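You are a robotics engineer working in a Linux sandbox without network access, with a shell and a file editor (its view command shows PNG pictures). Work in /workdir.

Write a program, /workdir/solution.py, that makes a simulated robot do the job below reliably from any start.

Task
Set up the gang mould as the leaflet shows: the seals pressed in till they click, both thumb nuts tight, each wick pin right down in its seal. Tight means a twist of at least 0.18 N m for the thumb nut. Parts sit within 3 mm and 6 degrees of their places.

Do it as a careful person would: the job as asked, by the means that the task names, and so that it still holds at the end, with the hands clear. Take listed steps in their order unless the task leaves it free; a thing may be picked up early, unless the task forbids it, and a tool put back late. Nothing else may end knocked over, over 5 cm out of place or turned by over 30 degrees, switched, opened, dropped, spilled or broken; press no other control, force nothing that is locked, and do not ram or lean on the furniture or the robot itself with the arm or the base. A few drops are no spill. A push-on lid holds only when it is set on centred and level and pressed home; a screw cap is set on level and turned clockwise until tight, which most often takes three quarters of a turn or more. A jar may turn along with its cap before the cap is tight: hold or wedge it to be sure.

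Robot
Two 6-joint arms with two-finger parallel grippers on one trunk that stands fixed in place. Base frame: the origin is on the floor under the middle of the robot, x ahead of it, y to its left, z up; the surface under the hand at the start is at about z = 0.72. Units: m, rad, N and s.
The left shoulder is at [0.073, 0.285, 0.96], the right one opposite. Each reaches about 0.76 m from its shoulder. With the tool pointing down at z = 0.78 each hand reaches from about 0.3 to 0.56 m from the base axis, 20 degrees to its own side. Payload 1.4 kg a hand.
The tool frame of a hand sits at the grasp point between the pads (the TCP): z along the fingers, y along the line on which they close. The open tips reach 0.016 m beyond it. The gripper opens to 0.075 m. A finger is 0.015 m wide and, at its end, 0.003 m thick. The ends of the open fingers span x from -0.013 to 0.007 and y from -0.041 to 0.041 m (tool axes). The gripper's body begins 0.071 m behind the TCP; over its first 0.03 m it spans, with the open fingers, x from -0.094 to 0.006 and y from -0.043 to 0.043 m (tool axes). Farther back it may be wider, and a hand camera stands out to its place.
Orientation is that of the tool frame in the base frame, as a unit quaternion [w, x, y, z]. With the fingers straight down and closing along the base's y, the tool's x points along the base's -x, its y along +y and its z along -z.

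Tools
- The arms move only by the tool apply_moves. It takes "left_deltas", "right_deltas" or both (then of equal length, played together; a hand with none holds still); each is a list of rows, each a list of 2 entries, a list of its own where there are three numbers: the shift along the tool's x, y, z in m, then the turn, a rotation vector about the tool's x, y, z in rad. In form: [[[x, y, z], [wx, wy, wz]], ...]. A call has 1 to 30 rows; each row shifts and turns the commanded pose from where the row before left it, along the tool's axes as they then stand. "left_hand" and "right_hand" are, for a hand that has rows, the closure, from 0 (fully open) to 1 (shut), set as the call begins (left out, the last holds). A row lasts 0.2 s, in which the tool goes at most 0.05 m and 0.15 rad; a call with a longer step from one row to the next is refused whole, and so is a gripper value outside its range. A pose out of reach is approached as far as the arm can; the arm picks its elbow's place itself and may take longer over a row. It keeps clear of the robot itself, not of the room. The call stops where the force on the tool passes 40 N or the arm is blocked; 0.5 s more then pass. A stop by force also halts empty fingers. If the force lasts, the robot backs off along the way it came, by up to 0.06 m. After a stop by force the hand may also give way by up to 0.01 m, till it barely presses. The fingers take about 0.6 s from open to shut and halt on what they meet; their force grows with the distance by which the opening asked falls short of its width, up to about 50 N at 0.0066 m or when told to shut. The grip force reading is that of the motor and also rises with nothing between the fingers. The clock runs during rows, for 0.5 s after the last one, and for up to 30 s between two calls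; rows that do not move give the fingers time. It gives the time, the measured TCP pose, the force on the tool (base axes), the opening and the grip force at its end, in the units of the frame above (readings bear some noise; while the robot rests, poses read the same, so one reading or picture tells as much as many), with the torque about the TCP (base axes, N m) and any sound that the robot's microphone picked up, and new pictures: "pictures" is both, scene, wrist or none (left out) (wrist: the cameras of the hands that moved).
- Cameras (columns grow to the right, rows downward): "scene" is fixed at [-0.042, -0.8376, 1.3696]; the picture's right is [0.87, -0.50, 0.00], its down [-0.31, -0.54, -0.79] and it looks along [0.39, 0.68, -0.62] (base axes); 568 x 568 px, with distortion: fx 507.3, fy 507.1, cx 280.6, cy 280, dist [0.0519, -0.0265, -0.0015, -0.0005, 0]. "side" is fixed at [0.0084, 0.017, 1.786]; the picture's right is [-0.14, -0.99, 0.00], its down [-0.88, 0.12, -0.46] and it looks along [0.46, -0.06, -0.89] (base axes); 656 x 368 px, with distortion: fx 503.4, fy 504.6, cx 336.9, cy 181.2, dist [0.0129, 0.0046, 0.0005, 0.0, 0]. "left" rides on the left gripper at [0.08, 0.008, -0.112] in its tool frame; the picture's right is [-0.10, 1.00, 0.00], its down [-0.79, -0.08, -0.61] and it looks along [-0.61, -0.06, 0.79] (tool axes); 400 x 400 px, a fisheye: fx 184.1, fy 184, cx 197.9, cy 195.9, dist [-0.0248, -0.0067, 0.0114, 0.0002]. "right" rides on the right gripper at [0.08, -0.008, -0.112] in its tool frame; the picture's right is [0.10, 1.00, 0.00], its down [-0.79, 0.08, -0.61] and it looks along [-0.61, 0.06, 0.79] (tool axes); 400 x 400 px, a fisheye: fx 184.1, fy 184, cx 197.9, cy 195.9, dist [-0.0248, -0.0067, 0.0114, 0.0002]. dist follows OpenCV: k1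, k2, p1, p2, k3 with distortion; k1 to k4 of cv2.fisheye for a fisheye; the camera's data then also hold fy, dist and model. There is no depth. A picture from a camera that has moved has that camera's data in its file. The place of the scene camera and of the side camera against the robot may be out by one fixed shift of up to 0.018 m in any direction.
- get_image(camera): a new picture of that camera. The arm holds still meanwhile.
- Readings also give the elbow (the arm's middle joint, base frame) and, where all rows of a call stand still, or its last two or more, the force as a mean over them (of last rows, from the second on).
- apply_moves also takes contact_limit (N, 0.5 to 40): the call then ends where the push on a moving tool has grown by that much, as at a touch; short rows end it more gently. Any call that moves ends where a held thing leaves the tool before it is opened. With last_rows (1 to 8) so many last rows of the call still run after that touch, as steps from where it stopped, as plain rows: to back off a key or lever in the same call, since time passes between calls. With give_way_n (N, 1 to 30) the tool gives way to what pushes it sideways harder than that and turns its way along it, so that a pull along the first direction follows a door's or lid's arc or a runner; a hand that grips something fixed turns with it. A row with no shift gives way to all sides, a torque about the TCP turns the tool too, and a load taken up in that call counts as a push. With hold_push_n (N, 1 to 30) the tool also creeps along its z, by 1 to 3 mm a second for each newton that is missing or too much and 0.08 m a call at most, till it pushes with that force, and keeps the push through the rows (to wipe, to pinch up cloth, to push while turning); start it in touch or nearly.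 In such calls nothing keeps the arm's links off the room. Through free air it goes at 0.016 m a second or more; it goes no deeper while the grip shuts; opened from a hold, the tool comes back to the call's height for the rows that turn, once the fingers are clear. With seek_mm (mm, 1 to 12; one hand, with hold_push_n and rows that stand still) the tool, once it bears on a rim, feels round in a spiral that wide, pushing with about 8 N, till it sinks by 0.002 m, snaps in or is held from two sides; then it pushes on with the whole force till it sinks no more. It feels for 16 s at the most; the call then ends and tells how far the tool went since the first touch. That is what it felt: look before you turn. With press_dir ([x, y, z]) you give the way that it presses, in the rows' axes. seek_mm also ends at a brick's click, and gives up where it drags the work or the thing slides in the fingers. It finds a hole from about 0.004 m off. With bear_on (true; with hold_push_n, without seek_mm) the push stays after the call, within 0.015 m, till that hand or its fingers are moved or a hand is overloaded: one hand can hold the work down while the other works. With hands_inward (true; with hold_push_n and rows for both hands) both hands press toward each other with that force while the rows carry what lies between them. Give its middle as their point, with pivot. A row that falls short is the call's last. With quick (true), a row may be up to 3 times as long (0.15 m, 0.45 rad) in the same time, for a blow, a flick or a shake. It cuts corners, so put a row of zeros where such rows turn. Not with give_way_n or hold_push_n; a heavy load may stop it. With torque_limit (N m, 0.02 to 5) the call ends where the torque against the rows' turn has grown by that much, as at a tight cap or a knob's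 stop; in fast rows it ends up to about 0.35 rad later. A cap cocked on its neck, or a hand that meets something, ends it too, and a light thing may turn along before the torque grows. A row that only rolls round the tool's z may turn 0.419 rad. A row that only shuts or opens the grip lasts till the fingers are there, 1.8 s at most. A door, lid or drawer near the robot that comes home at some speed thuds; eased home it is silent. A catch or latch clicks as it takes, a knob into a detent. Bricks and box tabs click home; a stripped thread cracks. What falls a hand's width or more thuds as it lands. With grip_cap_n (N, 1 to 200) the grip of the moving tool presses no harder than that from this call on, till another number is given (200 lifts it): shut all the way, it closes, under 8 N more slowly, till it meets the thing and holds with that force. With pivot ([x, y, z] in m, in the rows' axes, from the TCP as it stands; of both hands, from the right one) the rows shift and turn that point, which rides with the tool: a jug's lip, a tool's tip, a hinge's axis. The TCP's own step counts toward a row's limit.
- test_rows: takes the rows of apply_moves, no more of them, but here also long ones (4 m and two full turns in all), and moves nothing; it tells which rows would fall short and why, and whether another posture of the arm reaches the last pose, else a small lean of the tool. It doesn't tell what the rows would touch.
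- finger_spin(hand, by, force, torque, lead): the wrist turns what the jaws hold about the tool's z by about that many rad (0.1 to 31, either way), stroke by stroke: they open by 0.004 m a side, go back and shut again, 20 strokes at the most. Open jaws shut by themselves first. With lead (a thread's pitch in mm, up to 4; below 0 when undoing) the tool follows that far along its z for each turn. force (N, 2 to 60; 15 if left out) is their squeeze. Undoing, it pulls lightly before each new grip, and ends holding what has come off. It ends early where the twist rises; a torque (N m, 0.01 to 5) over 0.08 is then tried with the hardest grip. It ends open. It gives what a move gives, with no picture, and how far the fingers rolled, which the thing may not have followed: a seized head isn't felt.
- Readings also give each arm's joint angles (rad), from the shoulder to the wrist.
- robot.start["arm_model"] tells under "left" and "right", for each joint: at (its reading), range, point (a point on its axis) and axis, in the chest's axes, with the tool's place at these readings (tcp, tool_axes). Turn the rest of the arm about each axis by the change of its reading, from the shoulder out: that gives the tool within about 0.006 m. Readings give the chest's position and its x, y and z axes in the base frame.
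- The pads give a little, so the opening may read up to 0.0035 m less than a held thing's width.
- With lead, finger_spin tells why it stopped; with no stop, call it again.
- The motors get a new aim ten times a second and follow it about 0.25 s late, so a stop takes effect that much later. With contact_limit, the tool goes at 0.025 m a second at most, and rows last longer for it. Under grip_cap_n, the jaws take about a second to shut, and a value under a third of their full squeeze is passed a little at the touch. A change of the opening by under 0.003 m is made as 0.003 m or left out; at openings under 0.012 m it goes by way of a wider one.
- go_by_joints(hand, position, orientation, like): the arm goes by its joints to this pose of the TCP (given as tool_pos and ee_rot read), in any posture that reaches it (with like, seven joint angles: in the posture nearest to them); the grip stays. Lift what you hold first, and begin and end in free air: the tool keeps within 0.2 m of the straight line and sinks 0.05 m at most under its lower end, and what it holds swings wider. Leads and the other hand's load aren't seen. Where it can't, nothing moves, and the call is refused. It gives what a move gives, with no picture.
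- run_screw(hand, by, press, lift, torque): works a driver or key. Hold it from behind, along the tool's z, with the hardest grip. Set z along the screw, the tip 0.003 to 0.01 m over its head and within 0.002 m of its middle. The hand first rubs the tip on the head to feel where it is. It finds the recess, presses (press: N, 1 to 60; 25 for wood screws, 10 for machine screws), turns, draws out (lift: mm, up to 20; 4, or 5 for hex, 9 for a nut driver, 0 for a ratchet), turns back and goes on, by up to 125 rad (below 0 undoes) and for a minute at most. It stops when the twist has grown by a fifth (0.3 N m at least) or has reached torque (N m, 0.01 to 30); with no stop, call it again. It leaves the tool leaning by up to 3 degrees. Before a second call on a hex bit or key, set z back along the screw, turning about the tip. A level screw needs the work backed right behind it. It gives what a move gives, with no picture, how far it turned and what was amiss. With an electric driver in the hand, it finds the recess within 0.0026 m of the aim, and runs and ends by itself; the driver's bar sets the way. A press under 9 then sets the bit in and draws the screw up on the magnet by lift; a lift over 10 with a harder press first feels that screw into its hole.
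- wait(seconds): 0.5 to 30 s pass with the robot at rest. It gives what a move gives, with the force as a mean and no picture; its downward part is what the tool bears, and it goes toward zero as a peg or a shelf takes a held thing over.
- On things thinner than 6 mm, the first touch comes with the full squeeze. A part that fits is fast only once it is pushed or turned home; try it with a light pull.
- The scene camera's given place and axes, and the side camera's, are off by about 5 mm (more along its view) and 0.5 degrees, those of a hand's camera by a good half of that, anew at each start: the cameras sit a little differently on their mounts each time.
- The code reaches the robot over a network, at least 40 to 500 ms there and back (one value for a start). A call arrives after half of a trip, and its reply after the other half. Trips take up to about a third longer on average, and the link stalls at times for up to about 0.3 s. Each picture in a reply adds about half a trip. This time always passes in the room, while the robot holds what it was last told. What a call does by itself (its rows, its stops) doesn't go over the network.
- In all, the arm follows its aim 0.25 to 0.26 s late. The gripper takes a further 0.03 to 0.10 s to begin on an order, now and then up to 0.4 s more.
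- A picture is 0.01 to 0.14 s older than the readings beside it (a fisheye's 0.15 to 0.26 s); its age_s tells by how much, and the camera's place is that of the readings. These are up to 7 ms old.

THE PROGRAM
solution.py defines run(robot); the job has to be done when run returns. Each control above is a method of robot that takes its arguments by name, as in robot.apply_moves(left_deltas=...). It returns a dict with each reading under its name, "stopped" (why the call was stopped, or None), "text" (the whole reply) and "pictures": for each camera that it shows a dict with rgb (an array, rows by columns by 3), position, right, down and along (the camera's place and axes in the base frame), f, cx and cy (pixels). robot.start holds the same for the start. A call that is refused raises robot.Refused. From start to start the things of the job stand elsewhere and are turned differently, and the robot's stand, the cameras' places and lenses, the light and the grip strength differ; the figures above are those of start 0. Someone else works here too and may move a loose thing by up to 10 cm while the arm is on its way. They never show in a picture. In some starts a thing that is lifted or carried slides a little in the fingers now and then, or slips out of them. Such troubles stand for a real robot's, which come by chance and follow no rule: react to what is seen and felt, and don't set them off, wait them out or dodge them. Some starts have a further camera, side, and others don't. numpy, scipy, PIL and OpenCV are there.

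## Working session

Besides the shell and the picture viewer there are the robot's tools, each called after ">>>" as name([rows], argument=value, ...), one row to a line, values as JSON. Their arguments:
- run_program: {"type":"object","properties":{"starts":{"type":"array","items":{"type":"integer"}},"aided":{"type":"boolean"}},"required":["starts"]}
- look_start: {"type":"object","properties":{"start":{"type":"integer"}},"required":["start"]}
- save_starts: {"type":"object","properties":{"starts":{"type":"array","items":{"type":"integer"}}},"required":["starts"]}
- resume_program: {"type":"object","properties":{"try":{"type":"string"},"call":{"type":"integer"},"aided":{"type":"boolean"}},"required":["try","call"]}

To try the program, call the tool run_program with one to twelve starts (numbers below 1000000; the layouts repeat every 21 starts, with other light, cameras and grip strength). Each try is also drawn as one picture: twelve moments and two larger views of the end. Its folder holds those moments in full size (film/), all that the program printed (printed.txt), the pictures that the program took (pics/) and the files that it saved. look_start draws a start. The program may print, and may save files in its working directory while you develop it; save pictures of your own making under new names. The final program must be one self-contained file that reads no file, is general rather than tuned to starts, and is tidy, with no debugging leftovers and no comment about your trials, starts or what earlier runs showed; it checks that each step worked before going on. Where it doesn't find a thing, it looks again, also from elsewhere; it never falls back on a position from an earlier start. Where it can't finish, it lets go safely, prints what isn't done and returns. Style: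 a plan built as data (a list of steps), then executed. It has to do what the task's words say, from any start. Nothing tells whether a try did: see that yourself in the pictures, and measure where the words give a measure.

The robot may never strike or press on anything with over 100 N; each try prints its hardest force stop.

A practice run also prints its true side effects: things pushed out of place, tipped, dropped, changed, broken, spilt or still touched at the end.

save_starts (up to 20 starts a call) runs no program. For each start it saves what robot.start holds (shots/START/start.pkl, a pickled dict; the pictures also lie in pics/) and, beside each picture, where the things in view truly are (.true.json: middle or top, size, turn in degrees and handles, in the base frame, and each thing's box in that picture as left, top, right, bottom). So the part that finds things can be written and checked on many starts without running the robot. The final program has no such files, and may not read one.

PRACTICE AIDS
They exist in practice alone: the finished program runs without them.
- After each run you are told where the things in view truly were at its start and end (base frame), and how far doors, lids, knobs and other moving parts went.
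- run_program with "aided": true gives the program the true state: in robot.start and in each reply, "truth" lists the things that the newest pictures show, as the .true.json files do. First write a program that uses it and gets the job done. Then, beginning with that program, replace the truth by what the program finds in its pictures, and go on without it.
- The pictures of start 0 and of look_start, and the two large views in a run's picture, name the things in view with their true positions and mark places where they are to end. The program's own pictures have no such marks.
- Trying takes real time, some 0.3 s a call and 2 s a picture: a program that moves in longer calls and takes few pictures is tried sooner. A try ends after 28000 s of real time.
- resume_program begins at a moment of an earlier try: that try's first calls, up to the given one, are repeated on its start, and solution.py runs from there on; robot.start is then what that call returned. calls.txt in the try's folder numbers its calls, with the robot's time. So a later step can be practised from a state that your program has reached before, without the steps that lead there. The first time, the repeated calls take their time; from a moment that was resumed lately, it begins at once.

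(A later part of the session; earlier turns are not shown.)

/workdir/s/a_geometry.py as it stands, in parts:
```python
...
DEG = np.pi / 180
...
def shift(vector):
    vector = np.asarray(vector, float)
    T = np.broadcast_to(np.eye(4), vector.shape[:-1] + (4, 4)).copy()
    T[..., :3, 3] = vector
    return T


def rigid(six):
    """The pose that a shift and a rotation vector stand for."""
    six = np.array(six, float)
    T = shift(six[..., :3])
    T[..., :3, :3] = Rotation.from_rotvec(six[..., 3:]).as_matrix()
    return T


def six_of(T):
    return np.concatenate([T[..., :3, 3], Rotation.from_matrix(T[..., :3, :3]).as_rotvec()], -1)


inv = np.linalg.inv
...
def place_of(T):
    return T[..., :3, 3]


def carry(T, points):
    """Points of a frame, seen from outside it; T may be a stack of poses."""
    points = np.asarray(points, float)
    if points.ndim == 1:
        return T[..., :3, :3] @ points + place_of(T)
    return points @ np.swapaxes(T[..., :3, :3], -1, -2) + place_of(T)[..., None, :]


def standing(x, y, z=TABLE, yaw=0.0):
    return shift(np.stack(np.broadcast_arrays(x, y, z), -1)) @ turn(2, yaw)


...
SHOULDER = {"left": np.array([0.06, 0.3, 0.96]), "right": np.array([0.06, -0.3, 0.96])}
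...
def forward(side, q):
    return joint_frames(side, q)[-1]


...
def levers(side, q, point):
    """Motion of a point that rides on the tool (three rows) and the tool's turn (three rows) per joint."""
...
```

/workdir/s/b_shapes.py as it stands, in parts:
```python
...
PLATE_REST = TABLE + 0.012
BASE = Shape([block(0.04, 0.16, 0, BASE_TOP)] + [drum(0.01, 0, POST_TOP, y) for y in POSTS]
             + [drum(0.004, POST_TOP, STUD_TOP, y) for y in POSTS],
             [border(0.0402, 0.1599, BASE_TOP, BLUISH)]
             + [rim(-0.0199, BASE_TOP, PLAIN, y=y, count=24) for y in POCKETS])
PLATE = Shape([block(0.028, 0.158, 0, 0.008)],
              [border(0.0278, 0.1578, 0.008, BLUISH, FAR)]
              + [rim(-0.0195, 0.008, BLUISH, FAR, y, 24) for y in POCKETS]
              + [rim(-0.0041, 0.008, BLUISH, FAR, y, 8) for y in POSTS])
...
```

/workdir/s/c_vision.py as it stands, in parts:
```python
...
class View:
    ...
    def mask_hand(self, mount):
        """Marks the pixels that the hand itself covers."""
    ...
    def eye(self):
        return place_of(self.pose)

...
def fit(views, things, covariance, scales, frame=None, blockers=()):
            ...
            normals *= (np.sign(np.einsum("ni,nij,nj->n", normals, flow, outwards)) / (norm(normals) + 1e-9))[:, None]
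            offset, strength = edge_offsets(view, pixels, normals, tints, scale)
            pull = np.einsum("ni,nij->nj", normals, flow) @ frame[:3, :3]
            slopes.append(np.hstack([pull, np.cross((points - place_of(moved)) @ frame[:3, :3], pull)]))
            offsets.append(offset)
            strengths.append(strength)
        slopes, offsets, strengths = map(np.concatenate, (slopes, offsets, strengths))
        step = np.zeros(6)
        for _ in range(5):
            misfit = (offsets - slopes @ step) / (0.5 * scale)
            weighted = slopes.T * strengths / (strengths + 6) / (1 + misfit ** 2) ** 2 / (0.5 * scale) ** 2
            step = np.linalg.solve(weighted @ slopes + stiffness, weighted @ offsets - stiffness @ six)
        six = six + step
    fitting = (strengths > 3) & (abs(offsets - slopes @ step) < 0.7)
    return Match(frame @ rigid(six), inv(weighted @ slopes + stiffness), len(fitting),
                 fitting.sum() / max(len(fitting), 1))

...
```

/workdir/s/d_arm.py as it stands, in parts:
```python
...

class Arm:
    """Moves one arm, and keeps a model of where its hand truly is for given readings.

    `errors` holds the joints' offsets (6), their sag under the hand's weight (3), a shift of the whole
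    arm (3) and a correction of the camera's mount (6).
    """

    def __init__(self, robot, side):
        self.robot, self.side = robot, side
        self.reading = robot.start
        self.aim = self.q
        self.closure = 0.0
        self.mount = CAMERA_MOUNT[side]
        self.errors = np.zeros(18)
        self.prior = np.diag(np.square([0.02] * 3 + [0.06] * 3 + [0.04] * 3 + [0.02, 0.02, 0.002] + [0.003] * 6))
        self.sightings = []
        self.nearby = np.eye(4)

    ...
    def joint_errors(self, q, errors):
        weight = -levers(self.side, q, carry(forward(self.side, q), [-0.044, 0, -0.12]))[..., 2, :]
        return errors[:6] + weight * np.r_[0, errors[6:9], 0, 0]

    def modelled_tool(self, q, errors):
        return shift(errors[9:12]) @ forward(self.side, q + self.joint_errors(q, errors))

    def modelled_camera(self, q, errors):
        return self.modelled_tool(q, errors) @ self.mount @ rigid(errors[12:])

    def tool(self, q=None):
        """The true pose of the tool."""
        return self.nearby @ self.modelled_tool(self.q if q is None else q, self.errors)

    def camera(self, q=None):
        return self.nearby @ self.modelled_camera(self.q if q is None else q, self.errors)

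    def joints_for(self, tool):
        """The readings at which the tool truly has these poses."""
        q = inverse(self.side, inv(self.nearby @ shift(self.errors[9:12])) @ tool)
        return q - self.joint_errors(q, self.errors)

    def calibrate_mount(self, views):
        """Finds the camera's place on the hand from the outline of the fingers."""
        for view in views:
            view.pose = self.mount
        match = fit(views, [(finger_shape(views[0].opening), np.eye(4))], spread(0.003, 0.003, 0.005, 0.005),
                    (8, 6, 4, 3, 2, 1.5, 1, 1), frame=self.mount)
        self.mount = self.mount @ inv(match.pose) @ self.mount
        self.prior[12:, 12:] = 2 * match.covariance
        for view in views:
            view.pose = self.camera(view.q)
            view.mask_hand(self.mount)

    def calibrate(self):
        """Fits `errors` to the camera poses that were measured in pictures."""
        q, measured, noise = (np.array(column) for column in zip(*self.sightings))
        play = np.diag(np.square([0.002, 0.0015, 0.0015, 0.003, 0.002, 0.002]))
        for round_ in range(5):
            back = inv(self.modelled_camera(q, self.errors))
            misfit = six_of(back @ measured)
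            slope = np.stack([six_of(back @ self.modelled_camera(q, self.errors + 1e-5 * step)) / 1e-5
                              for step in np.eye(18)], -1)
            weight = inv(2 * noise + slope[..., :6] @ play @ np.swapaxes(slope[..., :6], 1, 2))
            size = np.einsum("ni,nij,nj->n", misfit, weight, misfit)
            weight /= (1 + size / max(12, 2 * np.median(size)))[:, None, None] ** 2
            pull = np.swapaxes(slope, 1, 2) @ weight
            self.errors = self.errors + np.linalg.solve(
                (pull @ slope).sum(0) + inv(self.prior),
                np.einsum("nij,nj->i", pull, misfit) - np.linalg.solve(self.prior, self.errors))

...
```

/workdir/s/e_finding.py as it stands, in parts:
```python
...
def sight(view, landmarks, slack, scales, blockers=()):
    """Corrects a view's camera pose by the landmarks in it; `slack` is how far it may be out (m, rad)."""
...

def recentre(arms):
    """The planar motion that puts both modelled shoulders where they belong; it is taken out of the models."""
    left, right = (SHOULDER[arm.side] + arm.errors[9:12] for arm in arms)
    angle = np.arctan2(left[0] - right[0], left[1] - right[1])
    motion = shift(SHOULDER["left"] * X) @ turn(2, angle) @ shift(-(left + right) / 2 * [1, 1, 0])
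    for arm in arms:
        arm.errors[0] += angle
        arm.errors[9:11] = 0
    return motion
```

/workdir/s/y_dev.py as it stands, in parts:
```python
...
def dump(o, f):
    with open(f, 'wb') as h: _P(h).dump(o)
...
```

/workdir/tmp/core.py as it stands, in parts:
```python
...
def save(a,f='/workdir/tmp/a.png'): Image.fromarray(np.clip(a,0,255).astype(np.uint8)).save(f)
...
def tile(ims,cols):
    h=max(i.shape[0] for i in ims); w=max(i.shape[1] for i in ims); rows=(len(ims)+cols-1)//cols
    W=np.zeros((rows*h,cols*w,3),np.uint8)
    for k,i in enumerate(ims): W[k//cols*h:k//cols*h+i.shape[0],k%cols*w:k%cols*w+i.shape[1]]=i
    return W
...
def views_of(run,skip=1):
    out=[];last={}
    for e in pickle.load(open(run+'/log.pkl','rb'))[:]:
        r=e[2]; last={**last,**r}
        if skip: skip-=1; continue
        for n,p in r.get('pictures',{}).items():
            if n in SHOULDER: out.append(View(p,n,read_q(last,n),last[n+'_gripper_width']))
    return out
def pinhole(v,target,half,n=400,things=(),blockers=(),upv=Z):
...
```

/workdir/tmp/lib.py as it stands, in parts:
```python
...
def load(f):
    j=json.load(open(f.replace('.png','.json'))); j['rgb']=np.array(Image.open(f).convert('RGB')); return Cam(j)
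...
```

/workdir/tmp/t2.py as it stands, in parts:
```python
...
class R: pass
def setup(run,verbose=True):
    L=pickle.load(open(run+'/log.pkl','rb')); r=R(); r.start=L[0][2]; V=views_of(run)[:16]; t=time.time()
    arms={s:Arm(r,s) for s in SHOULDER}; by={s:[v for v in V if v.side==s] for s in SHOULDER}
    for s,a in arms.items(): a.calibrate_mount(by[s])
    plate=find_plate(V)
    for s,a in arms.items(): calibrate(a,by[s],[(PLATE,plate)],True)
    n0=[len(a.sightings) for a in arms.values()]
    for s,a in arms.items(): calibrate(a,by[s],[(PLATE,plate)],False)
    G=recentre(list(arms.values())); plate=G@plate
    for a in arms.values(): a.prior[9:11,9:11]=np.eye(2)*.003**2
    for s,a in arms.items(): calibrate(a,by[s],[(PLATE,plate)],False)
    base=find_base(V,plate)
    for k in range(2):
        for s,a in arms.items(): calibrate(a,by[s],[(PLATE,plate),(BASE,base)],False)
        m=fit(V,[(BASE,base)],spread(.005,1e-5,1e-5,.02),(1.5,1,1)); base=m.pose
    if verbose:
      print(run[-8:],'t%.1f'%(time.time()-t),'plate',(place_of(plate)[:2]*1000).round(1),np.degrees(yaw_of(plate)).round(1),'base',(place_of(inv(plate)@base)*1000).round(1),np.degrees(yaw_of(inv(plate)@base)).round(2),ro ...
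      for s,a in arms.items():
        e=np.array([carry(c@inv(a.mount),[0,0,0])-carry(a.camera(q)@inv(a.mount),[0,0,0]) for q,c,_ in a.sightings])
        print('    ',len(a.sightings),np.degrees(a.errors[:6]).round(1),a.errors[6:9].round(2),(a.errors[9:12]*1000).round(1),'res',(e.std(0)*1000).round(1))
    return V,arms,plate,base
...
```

View /workdir/tmp/a.png

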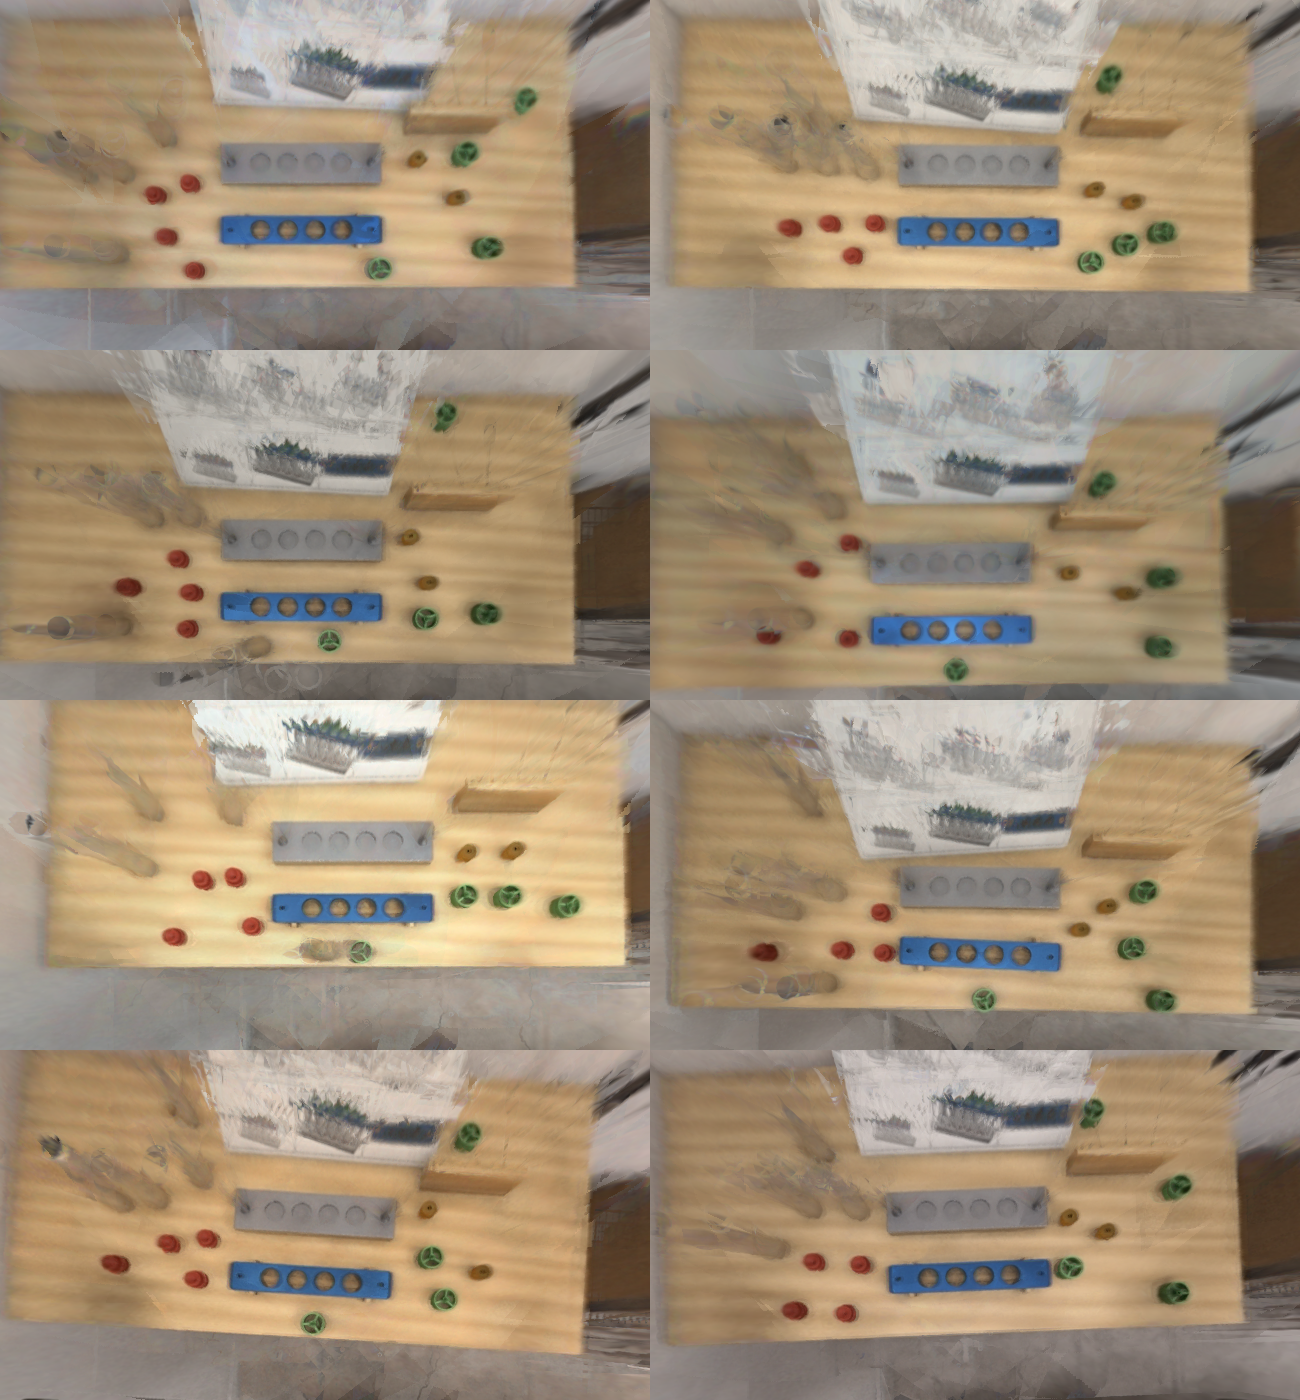

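```bash
cd /workdir; cat > tmp/t4.py <<'E'
__name__='x'
exec(open('/workdir/tmp/t2.py').read())
def truth(s):
    T=json.load(open('shots/%d/pics/000_scene.true.json'%(s%21))); return T['things'] if isinstance(T,dict) else T
def trueplate(s):
    for f in glob.glob('shots/%d/pics/*.true.json'%(s%21)):
        T=json.load(open(f)); T=T['things'] if isinstance(T,dict) else T
        for t in T:
            if t['name']=='clamp plate': return standing(*t['centre'][:2],PLATE_REST,(t['yaw']+90)*DEG)
S=[]
for run in sorted(glob.glob('runs/006_*')):
    s=int(run.split('start')[1]); V,arms,plate,base=setup(run,False); G=trueplate(s)@inv(plate)
    for a in arms.values(): a.sightings=[(q,G@c,n) for q,c,n in a.sightings]; a.robot=None; a.reading=None; S.append((s,a.__dict__))
pickle.dump(S,open('tmp/sight.pkl','wb'))
E
python tmp/t4.py; cat > tmp/t5.py <<'E'
exec(open('/workdir/tmp/core.py').read())
np.set_printoptions(precision=1,linewidth=200)
for s,d in pickle.load(open('tmp/sight.pkl','rb')):
    a=object.__new__(Arm); a.__dict__=d; P0=a.prior.copy()
    for lab,sh,mo in [('tight',.001,None),('shift',.03,None),('hand',.001,.02)]:
        a.prior=P0.copy(); a.prior[9:11,9:11]=np.eye(2)*sh**2; a.errors=np.zeros(18)
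        if mo: a.prior[12:,12:]=np.diag([mo**2]*3+[.06**2]*3)
        a.calibrate(); a.calibrate()
        e=np.array([carry(c@inv(a.mount),[0,0,0])-carry(a.camera(q)@inv(a.mount),[0,0,0]) for q,c,_ in a.sightings])
        h=six_of(a.mount@rigid(a.errors[12:])@inv(a.mount))
        print(s,a.side[0],lab,np.sqrt((e**2).mean(0))*1000,np.degrees(a.errors[:6]),a.errors[6:9]*100,a.errors[9:12]*1000 if lab!='hand' else (h[:3]*1000,np.degrees(h[3:])))
E
python tmp/t5.py
```

```text
13 l tight [1.4 1.5 1.4] [ 0.7 -0.5 -0.2 -0.  -1.5 -0.9] [2.3 1.4 1.7] [ 0.   0.4 -0.1]
13 l shift [1.4 1.4 1.3] [ 0.5 -0.5 -0.3 -0.1 -1.5 -0.8] [2.5 1.5 1.8] [0.4 1.5 0. ]
13 l hand [0.9 1.1 1.2] [ 0.6 -0.1  0.3 -0.7 -1.6 -0.4] [2.7 0.7 0.5] (array([ 0.4,  0.7, -5.9]), array([-0.2, -0.4,  0.4]))
13 r tight [1.9 1.2 2.3] [-0.5 -0.4 -0.  -0.1  0.9 -2.8] [0.1 1.5 1.8] [ 0.4 -0.8 -0.4]
13 r shift [1.8 1.2 2.1] [-0.1 -0.4  0.  -0.3  1.  -3. ] [0.2 2.4 2.4] [ 2.2 -3.8 -0.3]
13 r hand [1.2 0.7 2.5] [-0.4  0.3  0.5 -0.9  1.  -1.6] [0.4 0.6 0.7] (array([ 0.6,  0.4, -7.1]), array([ 0.2, -0.6,  1.4]))
46 l tight [1.4 1.4 0.9] [-0.2 -0.2 -0.5  0.2  1.5  3.1] [1.8 1.  2. ] [0.3 0.1 0.1]
46 l shift [1.5 1.3 0.9] [-0.3 -0.4 -0.2  0.1  1.5  3.2] [1.8 1.5 2. ] [ 1.7  0.8 -0. ]
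46 l hand [0.8 1.  1.2] [-0.2  0.3  0.2 -0.6  1.5  1.7] [2.1 0.3 0.5] (array([ 0.2, -0.4, -6.9]), array([-0.1, -0.3, -1.5]))
46 r tight [1.7 2.5 1.8] [-0.7  0.5 -1.1  1.6  0.5 -2.5] [1.1 0.6 2.5] [ 1.9 -0.1  0.5]
46 r shift [1.8 1.5 1.4] [-0.2 -0.8  0.3  1.1  0.5 -2.9] [0.9 3.4 2.3] [ 8.8 -1.7 -0.2]
46 r hand [0.9 2.6 1.9] [-0.8  0.8 -0.2  0.4  0.7 -1.4] [1.3 0.8 0.8] (array([-1. ,  0.8, -7.8]), array([ 0.3, -0.3,  1.2]))
48 l tight [1.5 1.  0.6] [-0.4 -0.1 -0.5  0.1  1.2 -1.7] [2.1 1.3 2.1] [ 0.6 -0.7  0.2]
48 l shift [1.2 0.9 0.7] [-0.2 -0.6 -0.  -0.1  1.3 -1.8] [1.9 2.4 2.3] [ 2.2 -2.6 -0.2]
48 l hand [1.1 0.8 0.6] [-0.2 -0.   0.4 -0.9  0.9 -0.8] [2.3 1.5 0.5] (array([-0.8,  0.4, -5.7]), array([-0.5, -0.2,  0.8]))
48 r tight [1.5 1.3 0.7] [-1.1 -0.  -0.   0.4  1.9 -1.5] [1.2 1.1 2.1] [ 1.1 -0.4 -0.3]
48 r shift [1.9 0.9 0.8] [-0.6 -0.7  0.7  0.2  2.  -1.9] [1.3 2.9 2.5] [ 6.1 -3.  -0.5]
48 r hand [1.  1.2 0.8] [-1.1  0.3  0.6 -0.5  2.  -0.9] [1.5 1.3 0.9] (array([-0.4,  0.7, -6.2]), array([ 0.2, -0.2,  0.7]))
5 l tight [3.3 0.8 1.7] [ 0.5 -1.   0.4 -1.  -1.8 -3.2] [2.5 3.1 2.7] [ 0.2  0.4 -0.5]
5 l shift [3.5 0.9 1.7] [ 0.2 -1.   0.5 -1.1 -1.8 -2.9] [2.3 3.3 2.6] [ 1.7  2.4 -0.4]
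5 l hand [3.8 1.1 1.6] [ 0.2 -0.3  1.  -1.6 -1.6 -1.6] [1.4 2.4 1.8] (array([-0.8,  3.4, -6.1]), array([ 0.2, -0.5,  1.3]))
5 r tight [2.8 0.9 1.7] [-0.2 -1.6  1.  -2.   0.7 -1.1] [2.  4.1 1.7] [-0.8 -0.4 -0.8]
5 r shift [2.5 0.8 1.5] [-0.3 -1.   0.3 -1.9  0.7 -0.9] [2.2 3.2 1.8] [-4.2 -1.1 -0.5]
5 r hand [3.  0.6 1.5] [-0.1 -1.   1.2 -2.5  0.8 -0.7] [1.8 3.5 1.4] (array([ 0.4, -1. , -4.8]), array([ 0.2, -0.5,  0.6]))
52 l tight [2.1 3.  2.5] [ 1.6  0.7 -1.2  2.1 -2.5  1.4] [ 2.3 -0.6  1.8] [1.4 0.7 0.4]
52 l shift [1.5 1.9 2. ] [ 0.7 -0.6  0.3  1.5 -2.5  2.1] [2.1 2.5 1.6] [10.   5.  -0.2]
52 l hand [1.5 3.1 2.7] [ 1.5  1.  -0.2  0.8 -2.5  0.8] [ 3.2 -0.2  0.4] (array([-0.7,  0.2, -9.4]), array([-0.1, -0.3, -0.7]))
52 r tight [1.4 1.7 1.5] [ 0.   0.5 -1.   1.4 -0.7 -2.2] [ 1.1 -0.3  1.8] [ 1.4 -0.   0.5]
52 r shift [1.  1.2 1.3] [ 0.4 -0.4  0.   1.1 -0.6 -2.5] [0.9 1.9 2.2] [ 6.5 -1.5 -0.2]
52 r hand [1.1 1.5 1.6] [-0.   0.7 -0.4  0.7 -0.6 -1.2] [ 1.3 -0.   0.9] (array([-0.2,  0.8, -4.8]), array([ 0.1, -0. ,  1.1]))
53 l tight [1.4 1.6 1. ] [-0.4 -1.5  1.  -2.1  0.8  4. ] [0.4 4.  1.8] [-1.1  0.8 -1. ]
53 l shift [1.3 1.  0.9] [-0.3 -0.7 -0.1 -1.9  0.8  3.9] [1.1 2.3 2.1] [-5.2  2.7 -0.3]
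53 l hand [1.5 1.1 1.1] [-0.3 -0.7  1.1 -2.5  0.7  2.2] [0.4 2.6 1.3] (array([ 1.3, -0.8, -5.1]), array([-0.3, -0.5, -1.9]))
53 r tight [2.1 1.1 0.6] [-0.2 -0.5 -0.  -0.1  0.3  0.4] [1.8 2.2 2.3] [ 0.2  0.4 -0.1]
53 r shift [1.9 1.1 0.6] [-0.3 -0.6  0.2 -0.1  0.3  0.5] [1.7 2.4 2.3] [ 0.5  1.7 -0.3]
53 r hand [1.7 0.6 0.7] [-0.4 -0.3  0.8 -1.2  0.7  0.1] [2.2 2.2 0.9] (array([-0.3,  0.5, -6.4]), array([ 0.6, -0.2, -0.2]))
56 l tight [2.7 3.5 1.3] [-1.9 -2.4  1.7 -4.1  3.7 -0.3] [0.4 5.  0.9] [-3.3 -0.8 -0.9]
56 l shift [0.9 1.6 1. ] [-0.7 -0.7 -0.4 -3.4  3.6 -1.3] [1.1 0.8 1. ] [-15.6  -5.6  -0.1]
56 l hand [2.4 3.4 1.1] [-1.8 -1.7  1.1 -3.7  3.5 -0.1] [0.8 2.5 0.4] (array([ 3. ,  0.8, -2.2]), array([-0.3, -0.6,  0.1]))
56 r tight [2.  5.8 1.6] [-0.5  3.3 -3.3  5.7 -1.4 -0.3] [ 1.6 -4.6  3. ] [5.3 1.  2.1]
56 r shift [1.4 1.4 0.6] [ 0.5 -0.2  0.8  4.3 -1.3 -1.2] [0.5 3.6 3.2] [23.4  1.1 -0.5]
56 r hand [1.9 6.  1.7] [-0.6  2.6 -1.   3.3 -1.1 -0.2] [ 2.8 -1.4  0.5] (array([ -4.5,   1.7, -10.4]), array([0.4, 0.2, 0. ]))
59 l tight [1.7 2.2 0.8] [-0.2  0.3 -1.2  1.3  1.  -2.1] [ 2.6 -0.2  1.9] [ 1.2 -0.7  0.8]
59 l shift [1.3 1.3 1. ] [-0.2 -0.8  0.   0.9  1.  -2.1] [1.9 2.7 2.6] [ 6.4 -2.6 -0.2]
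59 l hand [1.2 2.2 0.8] [-0.1  0.5 -0.2  0.1  0.9 -1.1] [3.  0.3 0.1] (array([-0.9,  1.1, -7.7]), array([-0.2, -0.2,  1. ]))
59 r tight [2.4 3.8 1.4] [ 0.6 -2.8  2.5 -4.8  1.1  1.1] [0.1 6.3 0.9] [-3.5 -1.  -1.8]
59 r shift [1.6 1.1 1.5] [ 0.  -0.6 -0.3 -4.   1.2  1.7] [1.2 1.5 1.6] [-15.9  -1.7  -0.3]
59 r hand [2.4 3.6 1.5] [ 0.8 -2.   1.4 -3.9  1.1  0.4] [0.1 3.8 0.9] (array([ 4. , -1.9,  0.5]), array([ 0.2, -0.4, -0.3]))
```

```bash
cd /workdir; cat > tmp/t6.py <<'E'
__name__='x'
exec(open('/workdir/tmp/t2.py').read())
S=[(s,d) for s,d in pickle.load(open('tmp/sight.pkl','rb')) if s!=53]
for s,px,py in [(26,.29,.015),(9,.34,-.035),(7,.34,-.135)]:
    run='runs/004_start%d'%s; V=views_of(run)[:-2]; r=R(); r.start=pickle.load(open(run+'/log.pkl','rb'))[0][2]
    plate=standing(px,py,PLATE_REST); base=standing(px+.1345,py)
    for side in SHOULDER:
        a=Arm(r,side); vs=[v for v in V if v.side==side]; a.calibrate_mount([v for v in vs if v.opening>.07])
        for v in vs: v.mask_hand(a.mount)
        calibrate(a,vs,[(PLATE,plate)],True)
        for k in range(2): calibrate(a,vs,[(PLATE,plate),(BASE,base)],False)
        a.robot=None;a.reading=None; S.append((s,a.__dict__))
pickle.dump(S,open('tmp/sight2.pkl','wb'))
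E
python tmp/t6.py; cat > tmp/t7.py <<'E'
exec(open('/workdir/tmp/core.py').read())
np.set_printoptions(precision=1,linewidth=200)
S=pickle.load(open('tmp/sight2.pkl','rb'))
def model(side,q,mount,e,c):
    w=-levers(side,q,carry(forward(side,q),[-0.044,0,-0.12]))[...,2,:]
    qq=q+e[:6]+w*np.r_[0,c[:4],0]
    T=forward(side,qq); T[:,:3,3]=place_of(forward(side,qq+np.r_[0,0,0,e[6:9]]))+e[9:12]+c[4:7]
    return T@rigid(c[7:13])@mount@rigid(e[12:18])
def go(label,pe,pc,show=False):
    E=np.zeros((len(S),18)); c=np.zeros(13)
    for it in range(6):
        A=np.diag(np.array(pc)**-2.); b=-A@c; keep=[]; res=[]; chi=[]
        for k,(s,d) in enumerate(S):
            q,M,N=map(np.array,zip(*d['sightings'])); f=lambda e,c: model(d['side'],q,d['mount'],e,c)
            back=inv(f(E[k],c)); r=six_of(back@M); Je=np.stack([six_of(back@f(E[k]+1e-5*x,c))/1e-5 for x in np.eye(18)],-1); Jc=np.stack([six_of(back@f(E[k],c+1e-5*x))/1e-5 for x in np.eye(13)],-1)
            W=inv(2*N+Je[...,:6]@np.diag(np.square([.002,.001,.001,.002,.001,.001]))@np.swapaxes(Je[...,:6],1,2)); sz=np.einsum('ni,nij,nj->n',r,W,r); W/=(1+sz/30)[:,None,None]; chi+=list(sz)
            P=np.zeros((18,18)); P[:12,:12]=np.diag(np.array(pe)**-2.); P[12:,12:]=inv(d['prior'][12:,12:])
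            H=np.einsum('nia,nij,njb->ab',Je,W,Je)+P; B=np.einsum('nia,nij,njb->ab',Je,W,Jc); g=np.einsum('nia,nij,nj->a',Je,W,r)-P@E[k]
            A=A+np.einsum('nia,nij,njb->ab',Jc,W,Jc)-B.T@inv(H)@B; b=b+np.einsum('nia,nij,nj->a',Jc,W,r)-B.T@inv(H)@g; keep.append((inv(H),B,g))
            res+=list(place_of(M@inv(d['mount']))-place_of(inv(back)@inv(d['mount'])))
        dc=np.linalg.solve(A,b); c=c+dc
        for k,(Hi,B,g) in enumerate(keep): E[k]+=Hi@(g-B@dc)
    print(label,'chi med %.2f'%np.median(chi),'res',np.median(np.abs(res),0)*1483,'sag',c[:4]*100,'shift',c[4:7]*1000,'hand',c[7:10]*1000,np.degrees(c[10:]))
    if show:
        for (s,d),e in zip(S,E): print('  ',s,d['side'][0],np.degrees(e[:6]),np.degrees(e[6:9]),e[9:12]*1000)
o=1e-7; dq=[.02]*3+[.06]*3; PC=[.1]*4+[.005]*3+[.005]*3+[.01]*3
go('plain',dq+[o]*6,PC); go('shift',dq+[o]*3+[.02]*3,PC,True); go('wrist',dq+[.06]*3+[o]*3,PC); go('both',dq+[.06]*3+[.02]*3,PC,True)
E
python tmp/t7.py
```

```text
plain chi med 10.26 res [1.4 1.6 1.3] sag [ 3.7 -2.3 10.1  2.8] shift [ 0.6 -1.2 -3.5] hand [-0.7  0.3 -3. ] [ 0.  -0.2  0.3]
shift chi med 4.69 res [1.  1.2 0.9] sag [ 2.6 -0.6  9.   2.4] shift [ 1.2 -0.6 -3.4] hand [-0.4  0.4 -2.9] [ 0.1 -0.2  0.3]
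   13 l [ 0.5 -0.6 -0.1  0.3 -1.5 -0.5] [ 0. -0. -0.] [ 0.5  1.8 -0.7]
   13 r [-0.1 -1.1 -0.2  0.6  1.1 -2.6] [0. 0. 0.] [ 2.3 -2.8 -3.8]
   46 l [-0.4 -0.9  0.   0.5  1.5  3.6] [ 0. -0. -0.] [ 2.6  0.8 -1.6]
   46 r [-0.2 -1.2  0.2  1.8  0.6 -2.5] [ 0. -0.  0.] [ 8.4 -1.1 -3. ]
   48 l [-0.3 -1.1  0.2  0.6  1.3 -1.5] [ 0.  0. -0.] [ 3.1 -2.9 -3.4]
   48 r [-0.6 -1.4  0.3  1.5  2.1 -1.6] [ 0. -0.  0.] [ 7.1 -2.1 -6.7]
   5 l [ 0.3 -1.5  0.4  0.2 -1.9 -2.8] [ 0.  0. -0.] [ 2.6  1.7 -6.1]
   5 r [-0.4 -1.3 -0.1 -0.7  0.9 -0.4] [0. 0. 0.] [-4.1  0.3 -5.7]
   52 l [ 0.7 -0.9  0.   2.5 -2.6  2.4] [ 0. -0. -0.] [10.6  5.1 -4.5]
   52 r [ 0.4 -1.1 -0.2  1.9 -0.5 -2.2] [0. 0. 0.] [ 7.2 -1.2 -4.2]
   56 l [-0.7 -1.1 -0.1 -3.3  3.6 -1. ] [ 0.  0. -0.] [-15.3  -5.7   0.3]
   56 r [ 0.5 -0.9  0.2  5.7 -1.2 -0.8] [-0.  0.  0.] [23.   1.3 -6.7]
   59 l [-0.2 -1.2  0.1  1.7  1.  -1.7] [ 0.  0. -0.] [ 7.  -2.7 -3.6]
   59 r [-0.  -0.9 -0.1 -3.8  1.2  2.1] [0. 0. 0.] [-16.3  -0.8  -0.6]
   26 l [ 0.8 -0.7  0.7 -0.8 -1.1 -3.3] [-0. -0. -0.] [-3.7 -2.1  0. ]
   26 r [-0.5 -0.6  0.4 -1.8  0.1 -0.4] [0. 0. 0.] [-9.2  1.9  1.7]
   9 l [ 0.  -0.7 -0.  -0.   0.7 -4.3] [-0. -0. -0.] [-3.1 -4.3 -0.8]
   9 r [-1.  -0.6  0.3 -1.3  2.1  1.4] [0. 0. 0.] [-7.1  0.8  0.8]
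   7 l [ 0.3 -0.8  0.  -0.8  1.1  0.8] [ 0. -0. -0.] [-8.2 -3.1 -2.4]
   7 r [ 0.7 -1.   0.5  2.7 -1.9  3.6] [-0.  0. -0.] [11.2  4.6 -2.8]
wrist chi med 7.75 res [1.3 1.4 1.4] sag [ 3.1 -4.5 10.9  1.1] shift [ 2.4 -0.8 -4.3] hand [-0.8  0.2 -3.9] [ 0.  -0.2  0.3]
both chi med 4.38 res [0.9 1.2 0.9] sag [ 2.5 -3.6 11.2  2.3] shift [ 1.4 -0.7 -3. ] hand [-0.4  0.3 -3.2] [ 0.  -0.2  0.3]
   13 l [ 0.4  0.1 -0.2  0.1 -1.5 -0.5] [ 0.8  0.2 -0.4] [0.5 1.3 0.8]
   13 r [-0.1 -0.8 -0.2  0.7  1.  -2.7] [0.3 0.1 0.3] [ 2.  -2.5 -4.4]
   46 l [-0.5 -0.2 -0.2  0.5  1.6  3.7] [ 0.8  0.3 -0.8] [ 2.7  0.1 -0.8]
   46 r [-0.1 -0.6  0.1  1.8  0.6 -2.6] [ 0.6 -0.3  0.5] [ 8.3 -0.4 -2.7]
   48 l [-0.5 -0.5 -0.1  0.7  1.3 -1.4] [ 0.8  0.6 -1. ] [ 3.1 -4.  -3.4]
   48 r [-0.5 -0.9  0.1  1.6  2.  -1.8] [ 0.6 -0.4  0.6] [ 7.1 -1.3 -6.8]
   5 l [ 0.  -0.6 -0.  -0.1 -1.8 -2.6] [ 1.4  1.1 -0.4] [ 2.9 -0.  -4.6]
   5 r [-0.1 -0.6 -0.3 -0.9  0.8 -0.7] [ 1.3 -0.6  0.6] [-3.3  1.5 -4.2]
   52 l [ 0.6  0.1  0.1  1.9 -2.5  2.5] [ 1.2 -0.2 -1.2] [11.3  4.8 -0.9]
   52 r [ 0.4 -0.8 -0.1  2.  -0.5 -2.2] [0.3 0.2 0.3] [ 7.1 -1.1 -4.6]
   56 l [-0.8 -0.6 -0.3 -3.3  3.6 -0.9] [ 0.6  0.5 -0.5] [-15.5  -6.6   0.5]
   56 r [ 0.5 -0.7  0.3  5.9 -1.2 -0.8] [0.1 0.3 0.3] [22.8  1.2 -8.1]
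   59 l [-0.4 -0.4 -0.2  1.6  1.1 -1.6] [ 1.   0.6 -1. ] [ 7.  -3.8 -2.4]
   59 r [ 0.  -0.7 -0.1 -3.6  1.2  1.9] [0.3 0.1 0.8] [-16.6  -0.5  -1.7]
   26 l [ 0.9 -0.7  1.1 -0.8 -1.  -3.4] [-0.2 -0.9 -0.2] [-3.5 -0.  -0.9]
   26 r [-0.5 -0.5  0.8 -1.8  0.1 -0.4] [0.1 0.5 0.2] [-8.3  1.3  1.2]
   9 l [ 0.1 -0.5  0.4 -0.   0.8 -4.3] [-0.2 -0.5 -0.1] [-3.3 -2.9 -1.3]
   9 r [-1.  -0.4  0.7 -1.3  2.1  1.4] [0.2 0.3 0.7] [-7.   0.8  0.3]
   7 l [ 0.5 -0.4  0.4 -1.1  1.2  0.8] [ 0.5 -1.2 -0.1] [-6.3 -2.3 -0.7]
   7 r [ 0.7 -1.1  1.   2.6 -2.   3.6] [ 0.1  0.6 -0.5] [12.   3.8 -3.5]
```

```bash
cd /workdir; python - <<'E'
s=open('s/e_finding.py').read(); s=s[:s.index('def recentre')]; open('s/e_finding.py','w').write(s)
s=open('s/d_arm.py').read()
s=s.replace('''

class Arm:''','''ERROR_MEAN = np.array([0] * 6 + [0.026, 0, 0.09] + [0, 0, -0.003] + [0, 0, -0.003, 0, 0, 0])
ERROR_SPREAD = np.array([0.06, 0.02, 0.02] + [0.06] * 3 + [0.015, 0.015, 0.04] + [0.03, 0.03, 0.005]
                        + [0.001, 0.001, 0.002] + [0.005] * 3)


class Arm:''',1)
s=s.replace("arm (3) and a correction of the camera's mount (6).","arm (3) and of the hand on its wrist (6).")
s=s.replace("self.errors = np.zeros(18)\n","self.errors = ERROR_MEAN\n")
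import re
s=re.sub(r"        self.prior = .*\n","",s); s=s.replace("        self.prior[12:, 12:] = 2 * match.covariance\n","")
s=s.replace('''forward(self.side, q + self.joint_errors(q, errors))

    def modelled_camera(self, q, errors):
        return self.modelled_tool(q, errors) @ self.mount @ rigid(errors[12:])
''','''forward(self.side, q + self.joint_errors(q, errors)) @ rigid(errors[12:])
''')
s=s.replace("return self.nearby @ self.modelled_camera(self.q if q is None else q, self.errors)","return self.tool(q) @ self.mount")
s=s.replace("@ shift(self.errors[9:12])) @ tool)","@ shift(self.errors[9:12])) @ tool @ inv(rigid(self.errors[12:])))")
s=s.replace("back = inv(self.modelled_camera(q, self.errors))","back = inv(self.modelled_tool(q, self.errors) @ self.mount)")
s=s.replace("six_of(back @ self.modelled_camera(q, self.errors + 1e-5 * step)) / 1e-5","six_of(back @ self.modelled_tool(q, self.errors + 1e-5 * step) @ self.mount) / 1e-5")
s=s.replace('''(pull @ slope).sum(0) + inv(self.prior),
                np.einsum("nij,nj->i", pull, misfit) - np.linalg.solve(self.prior, self.errors))''','''(pull @ slope).sum(0) + np.diag(ERROR_SPREAD ** -2),
                np.einsum("nij,nj->i", pull, misfit) - (self.errors - ERROR_MEAN) / ERROR_SPREAD ** 2)''')
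s=s.replace("for round_ in range(5)","for _ in range(5)")
open('s/d_arm.py','w').write(s)
s=open('tmp/t2.py').read()
s=s.replace("""    G=recentre(list(arms.values())); plate=G@plate
    for a in arms.values(): a.prior[9:11,9:11]=np.eye(2)*.003**2
    for s,a in arms.items(): calibrate(a,by[s],[(PLATE,plate)],False)
""","")
open('tmp/t2.py','w').write(s)
E
python tmp/t2.py | grep -v '^    '; cat >> tmp/core.py <<'E'
def loadv(run):
    D,plate,base=pickle.load(open(run+'/views.pkl','rb')); V=[]
    for d in D: v=object.__new__(View); v.__dict__=d; V.append(v)
    return V,plate,base
def truths(s):
    out={}
    for f in glob.glob('/workdir/shots/%d/pics/*.true.json'%(s%21)):
        T=json.load(open(f)); T=T['things'] if isinstance(T,dict) else T
        for t in T: out[(t['name'],tuple(t['centre']))]=t
    return list(out.values())
def gauge(s,plate):
    t=[t for t in truths(s) if t['name']=='clamp plate'][0]
    return plate@inv(standing(*t['centre'][:2],PLATE_REST,(t['yaw']+90)*DEG))
E
cat > tmp/t8.py <<'E'
exec(open('/workdir/tmp/core.py').read())
V,plate,base=loadv('runs/006_start46')
save(tile([v.rgb[::-1,::-1] for v in [V[i] for i in (0,1,2,3,8,9,10,14)]],4))
E
python tmp/t8.py
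```

```text
_start13 t2.8 plate [382.  14.] 0.0 base [134.   -0.1 -12. ] -0.05 0.84 [7, 7]
_start46 t2.9 plate [380. -40.] 0.0 base [134.    0.1 -12. ] -0.05 0.83 [7, 7]
_start48 t2.8 plate [336.   4.] 2.0 base [133.9  -0.  -12. ] -0.05 0.86 [7, 7]
6_start5 t2.8 plate [284.  12.] 2.0 base [133.7   0.  -12. ] -0.1 0.82 [6, 6]
_start52 t2.8 plate [434. -80.] 0.0 base [133.7  -0.  -12. ] 0.03 0.88 [7, 8]
_start53 t2.8 plate [328. -32.] -4.0 base [133.7   6.1 -12. ] 1.76 0.86 [7, 7]
_start56 t2.9 plate [384.  26.] 2.0 base [134.3  -0.  -12. ] -0.03 0.87 [7, 7]
_start59 t2.9 plate [384. -48.] 0.0 base [134.1   0.1 -12. ] -0.04 0.87 [7, 7]
```

View /workdir/tmp/a.png

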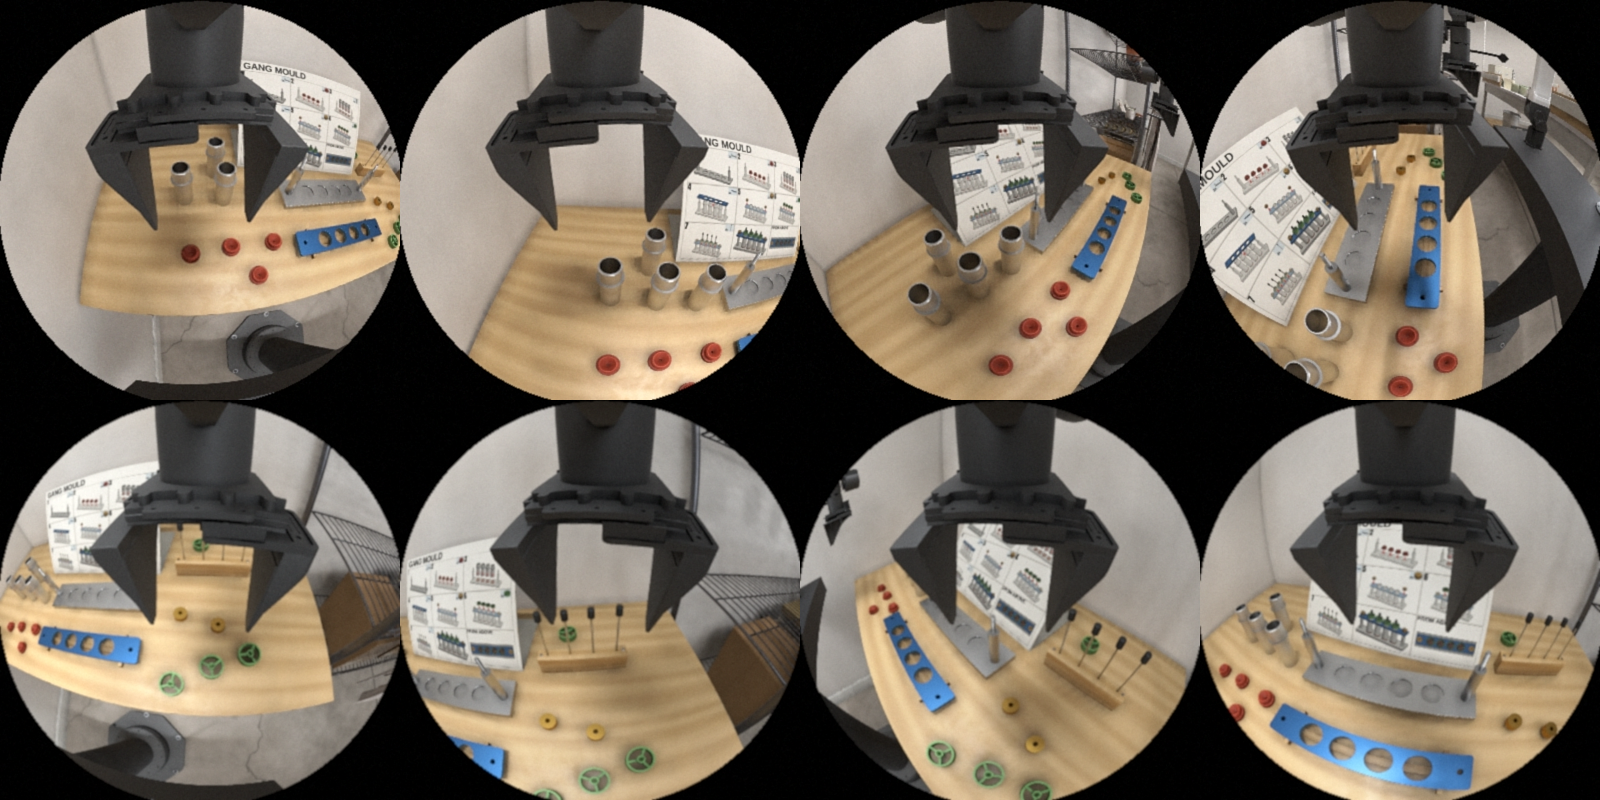

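```bash
cd /workdir; cat > tmp/t9.py <<'E'
exec(open('/workdir/tmp/core.py').read())
for s in range(21):
    T=truths(s); pl=[t for t in T if t['name']=='clamp plate'][0]['centre']
    rx,ry=pl[0]+.22,pl[1]-.3
    out=[]
    for t in T:
        c=t['centre']
        if t['name']=='centring cap' and c[0]>rx-.07: out.append('cap %.3f %.3f (behind rack by %.0f, along %.0f) r=%.3f'%(c[0],c[1],(c[0]-rx)*1000,(c[1]-ry)*1000,np.hypot(c[0]-.06,c[1]+.3)))
        if t['name']=='mould tube' and np.hypot(c[0]-.06,c[1]-.3)>.6: out.append('tube r=%.3f dy=%.0f dx=%.0f'%(np.hypot(c[0]-.06,c[1]-.3),(c[1]-pl[1])*1000,(c[0]-pl[0])*1000))
    print(s,pl[:2],'; '.join(out))
ims=[]
for run,idx in [('runs/006_start46',9),('runs/006_start46',10),('runs/006_start52',9)]:
    V,plate,base=loadv(run); ims.append(pinhole(V[idx],carry(plate,[.22,-.3,.05]),.13,500))
V,plate,base=loadv('runs/006_start46'); ims.append(pinhole(V[3],carry(plate,[.3,.15,.08]),.22,500))
V,plate,base=loadv('runs/006_start52'); ims.append(pinhole(V[2],carry(plate,[.3,.15,.08]),.22,500)); ims.append(pinhole(V[1],carry(plate,[.3,.1,.08]),.25,500))
save(tile(ims,3))
E
python tmp/t9.py
```

```text
0 [0.34, -0.085] cap 0.556 -0.224 (behind rack by -4, along 161) r=0.502
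1 [0.29, 0.015] cap 0.586 -0.282 (behind rack by 76, along 3) r=0.526; cap 0.509 -0.067 (behind rack by -1, along 218) r=0.506
2 [0.39, 0.015] 
3 [0.34, 0.015] tube r=0.614 dy=350 dx=331
4 [0.39, -0.035] cap 0.708 -0.300 (behind rack by 98, along 35) r=0.648
5 [0.29, 0.015] cap 0.586 -0.296 (behind rack by 76, along -11) r=0.526
6 [0.34, 0.015] cap 0.734 -0.274 (behind rack by 174, along 11) r=0.675
7 [0.34, -0.135] cap 0.693 -0.425 (behind rack by 133, along 10) r=0.645; tube r=0.687 dy=301 dx=394
8 [0.34, 0.065] 
9 [0.34, -0.035] cap 0.636 -0.354 (behind rack by 76, along -19) r=0.579; tube r=0.630 dy=292 dx=349
10 [0.44, -0.085] 
11 [0.34, -0.037] 
12 [0.34, -0.085] cap 0.666 -0.521 (behind rack by 106, along -136) r=0.645
13 [0.39, 0.015] cap 0.656 -0.439 (behind rack by 46, along -154) r=0.612; cap 0.546 -0.319 (behind rack by -64, along -34) r=0.486
14 [0.39, 0.015] tube r=0.655 dy=272 dx=325; cap 0.706 -0.286 (behind rack by 96, along -1) r=0.646
15 [0.39, -0.035] 
16 [0.29, 0.015] cap 0.546 -0.454 (behind rack by 36, along -169) r=0.510; cap 0.687 -0.262 (behind rack by 177, along 23) r=0.628
17 [0.39, -0.035] tube r=0.604 dy=295 dx=273; cap 0.718 -0.297 (behind rack by 108, along 38) r=0.658; cap 0.557 -0.465 (behind rack by -53, along -130) r=0.524
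18 [0.34, -0.085] cap 0.658 -0.426 (behind rack by 98, along -41) r=0.611; tube r=0.622 dy=296 dx=336
19 [0.34, -0.135] cap 0.646 -0.400 (behind rack by 86, along 35) r=0.594
20 [0.34, -0.135] cap 0.504 -0.568 (behind rack by -56, along -133) r=0.519
```

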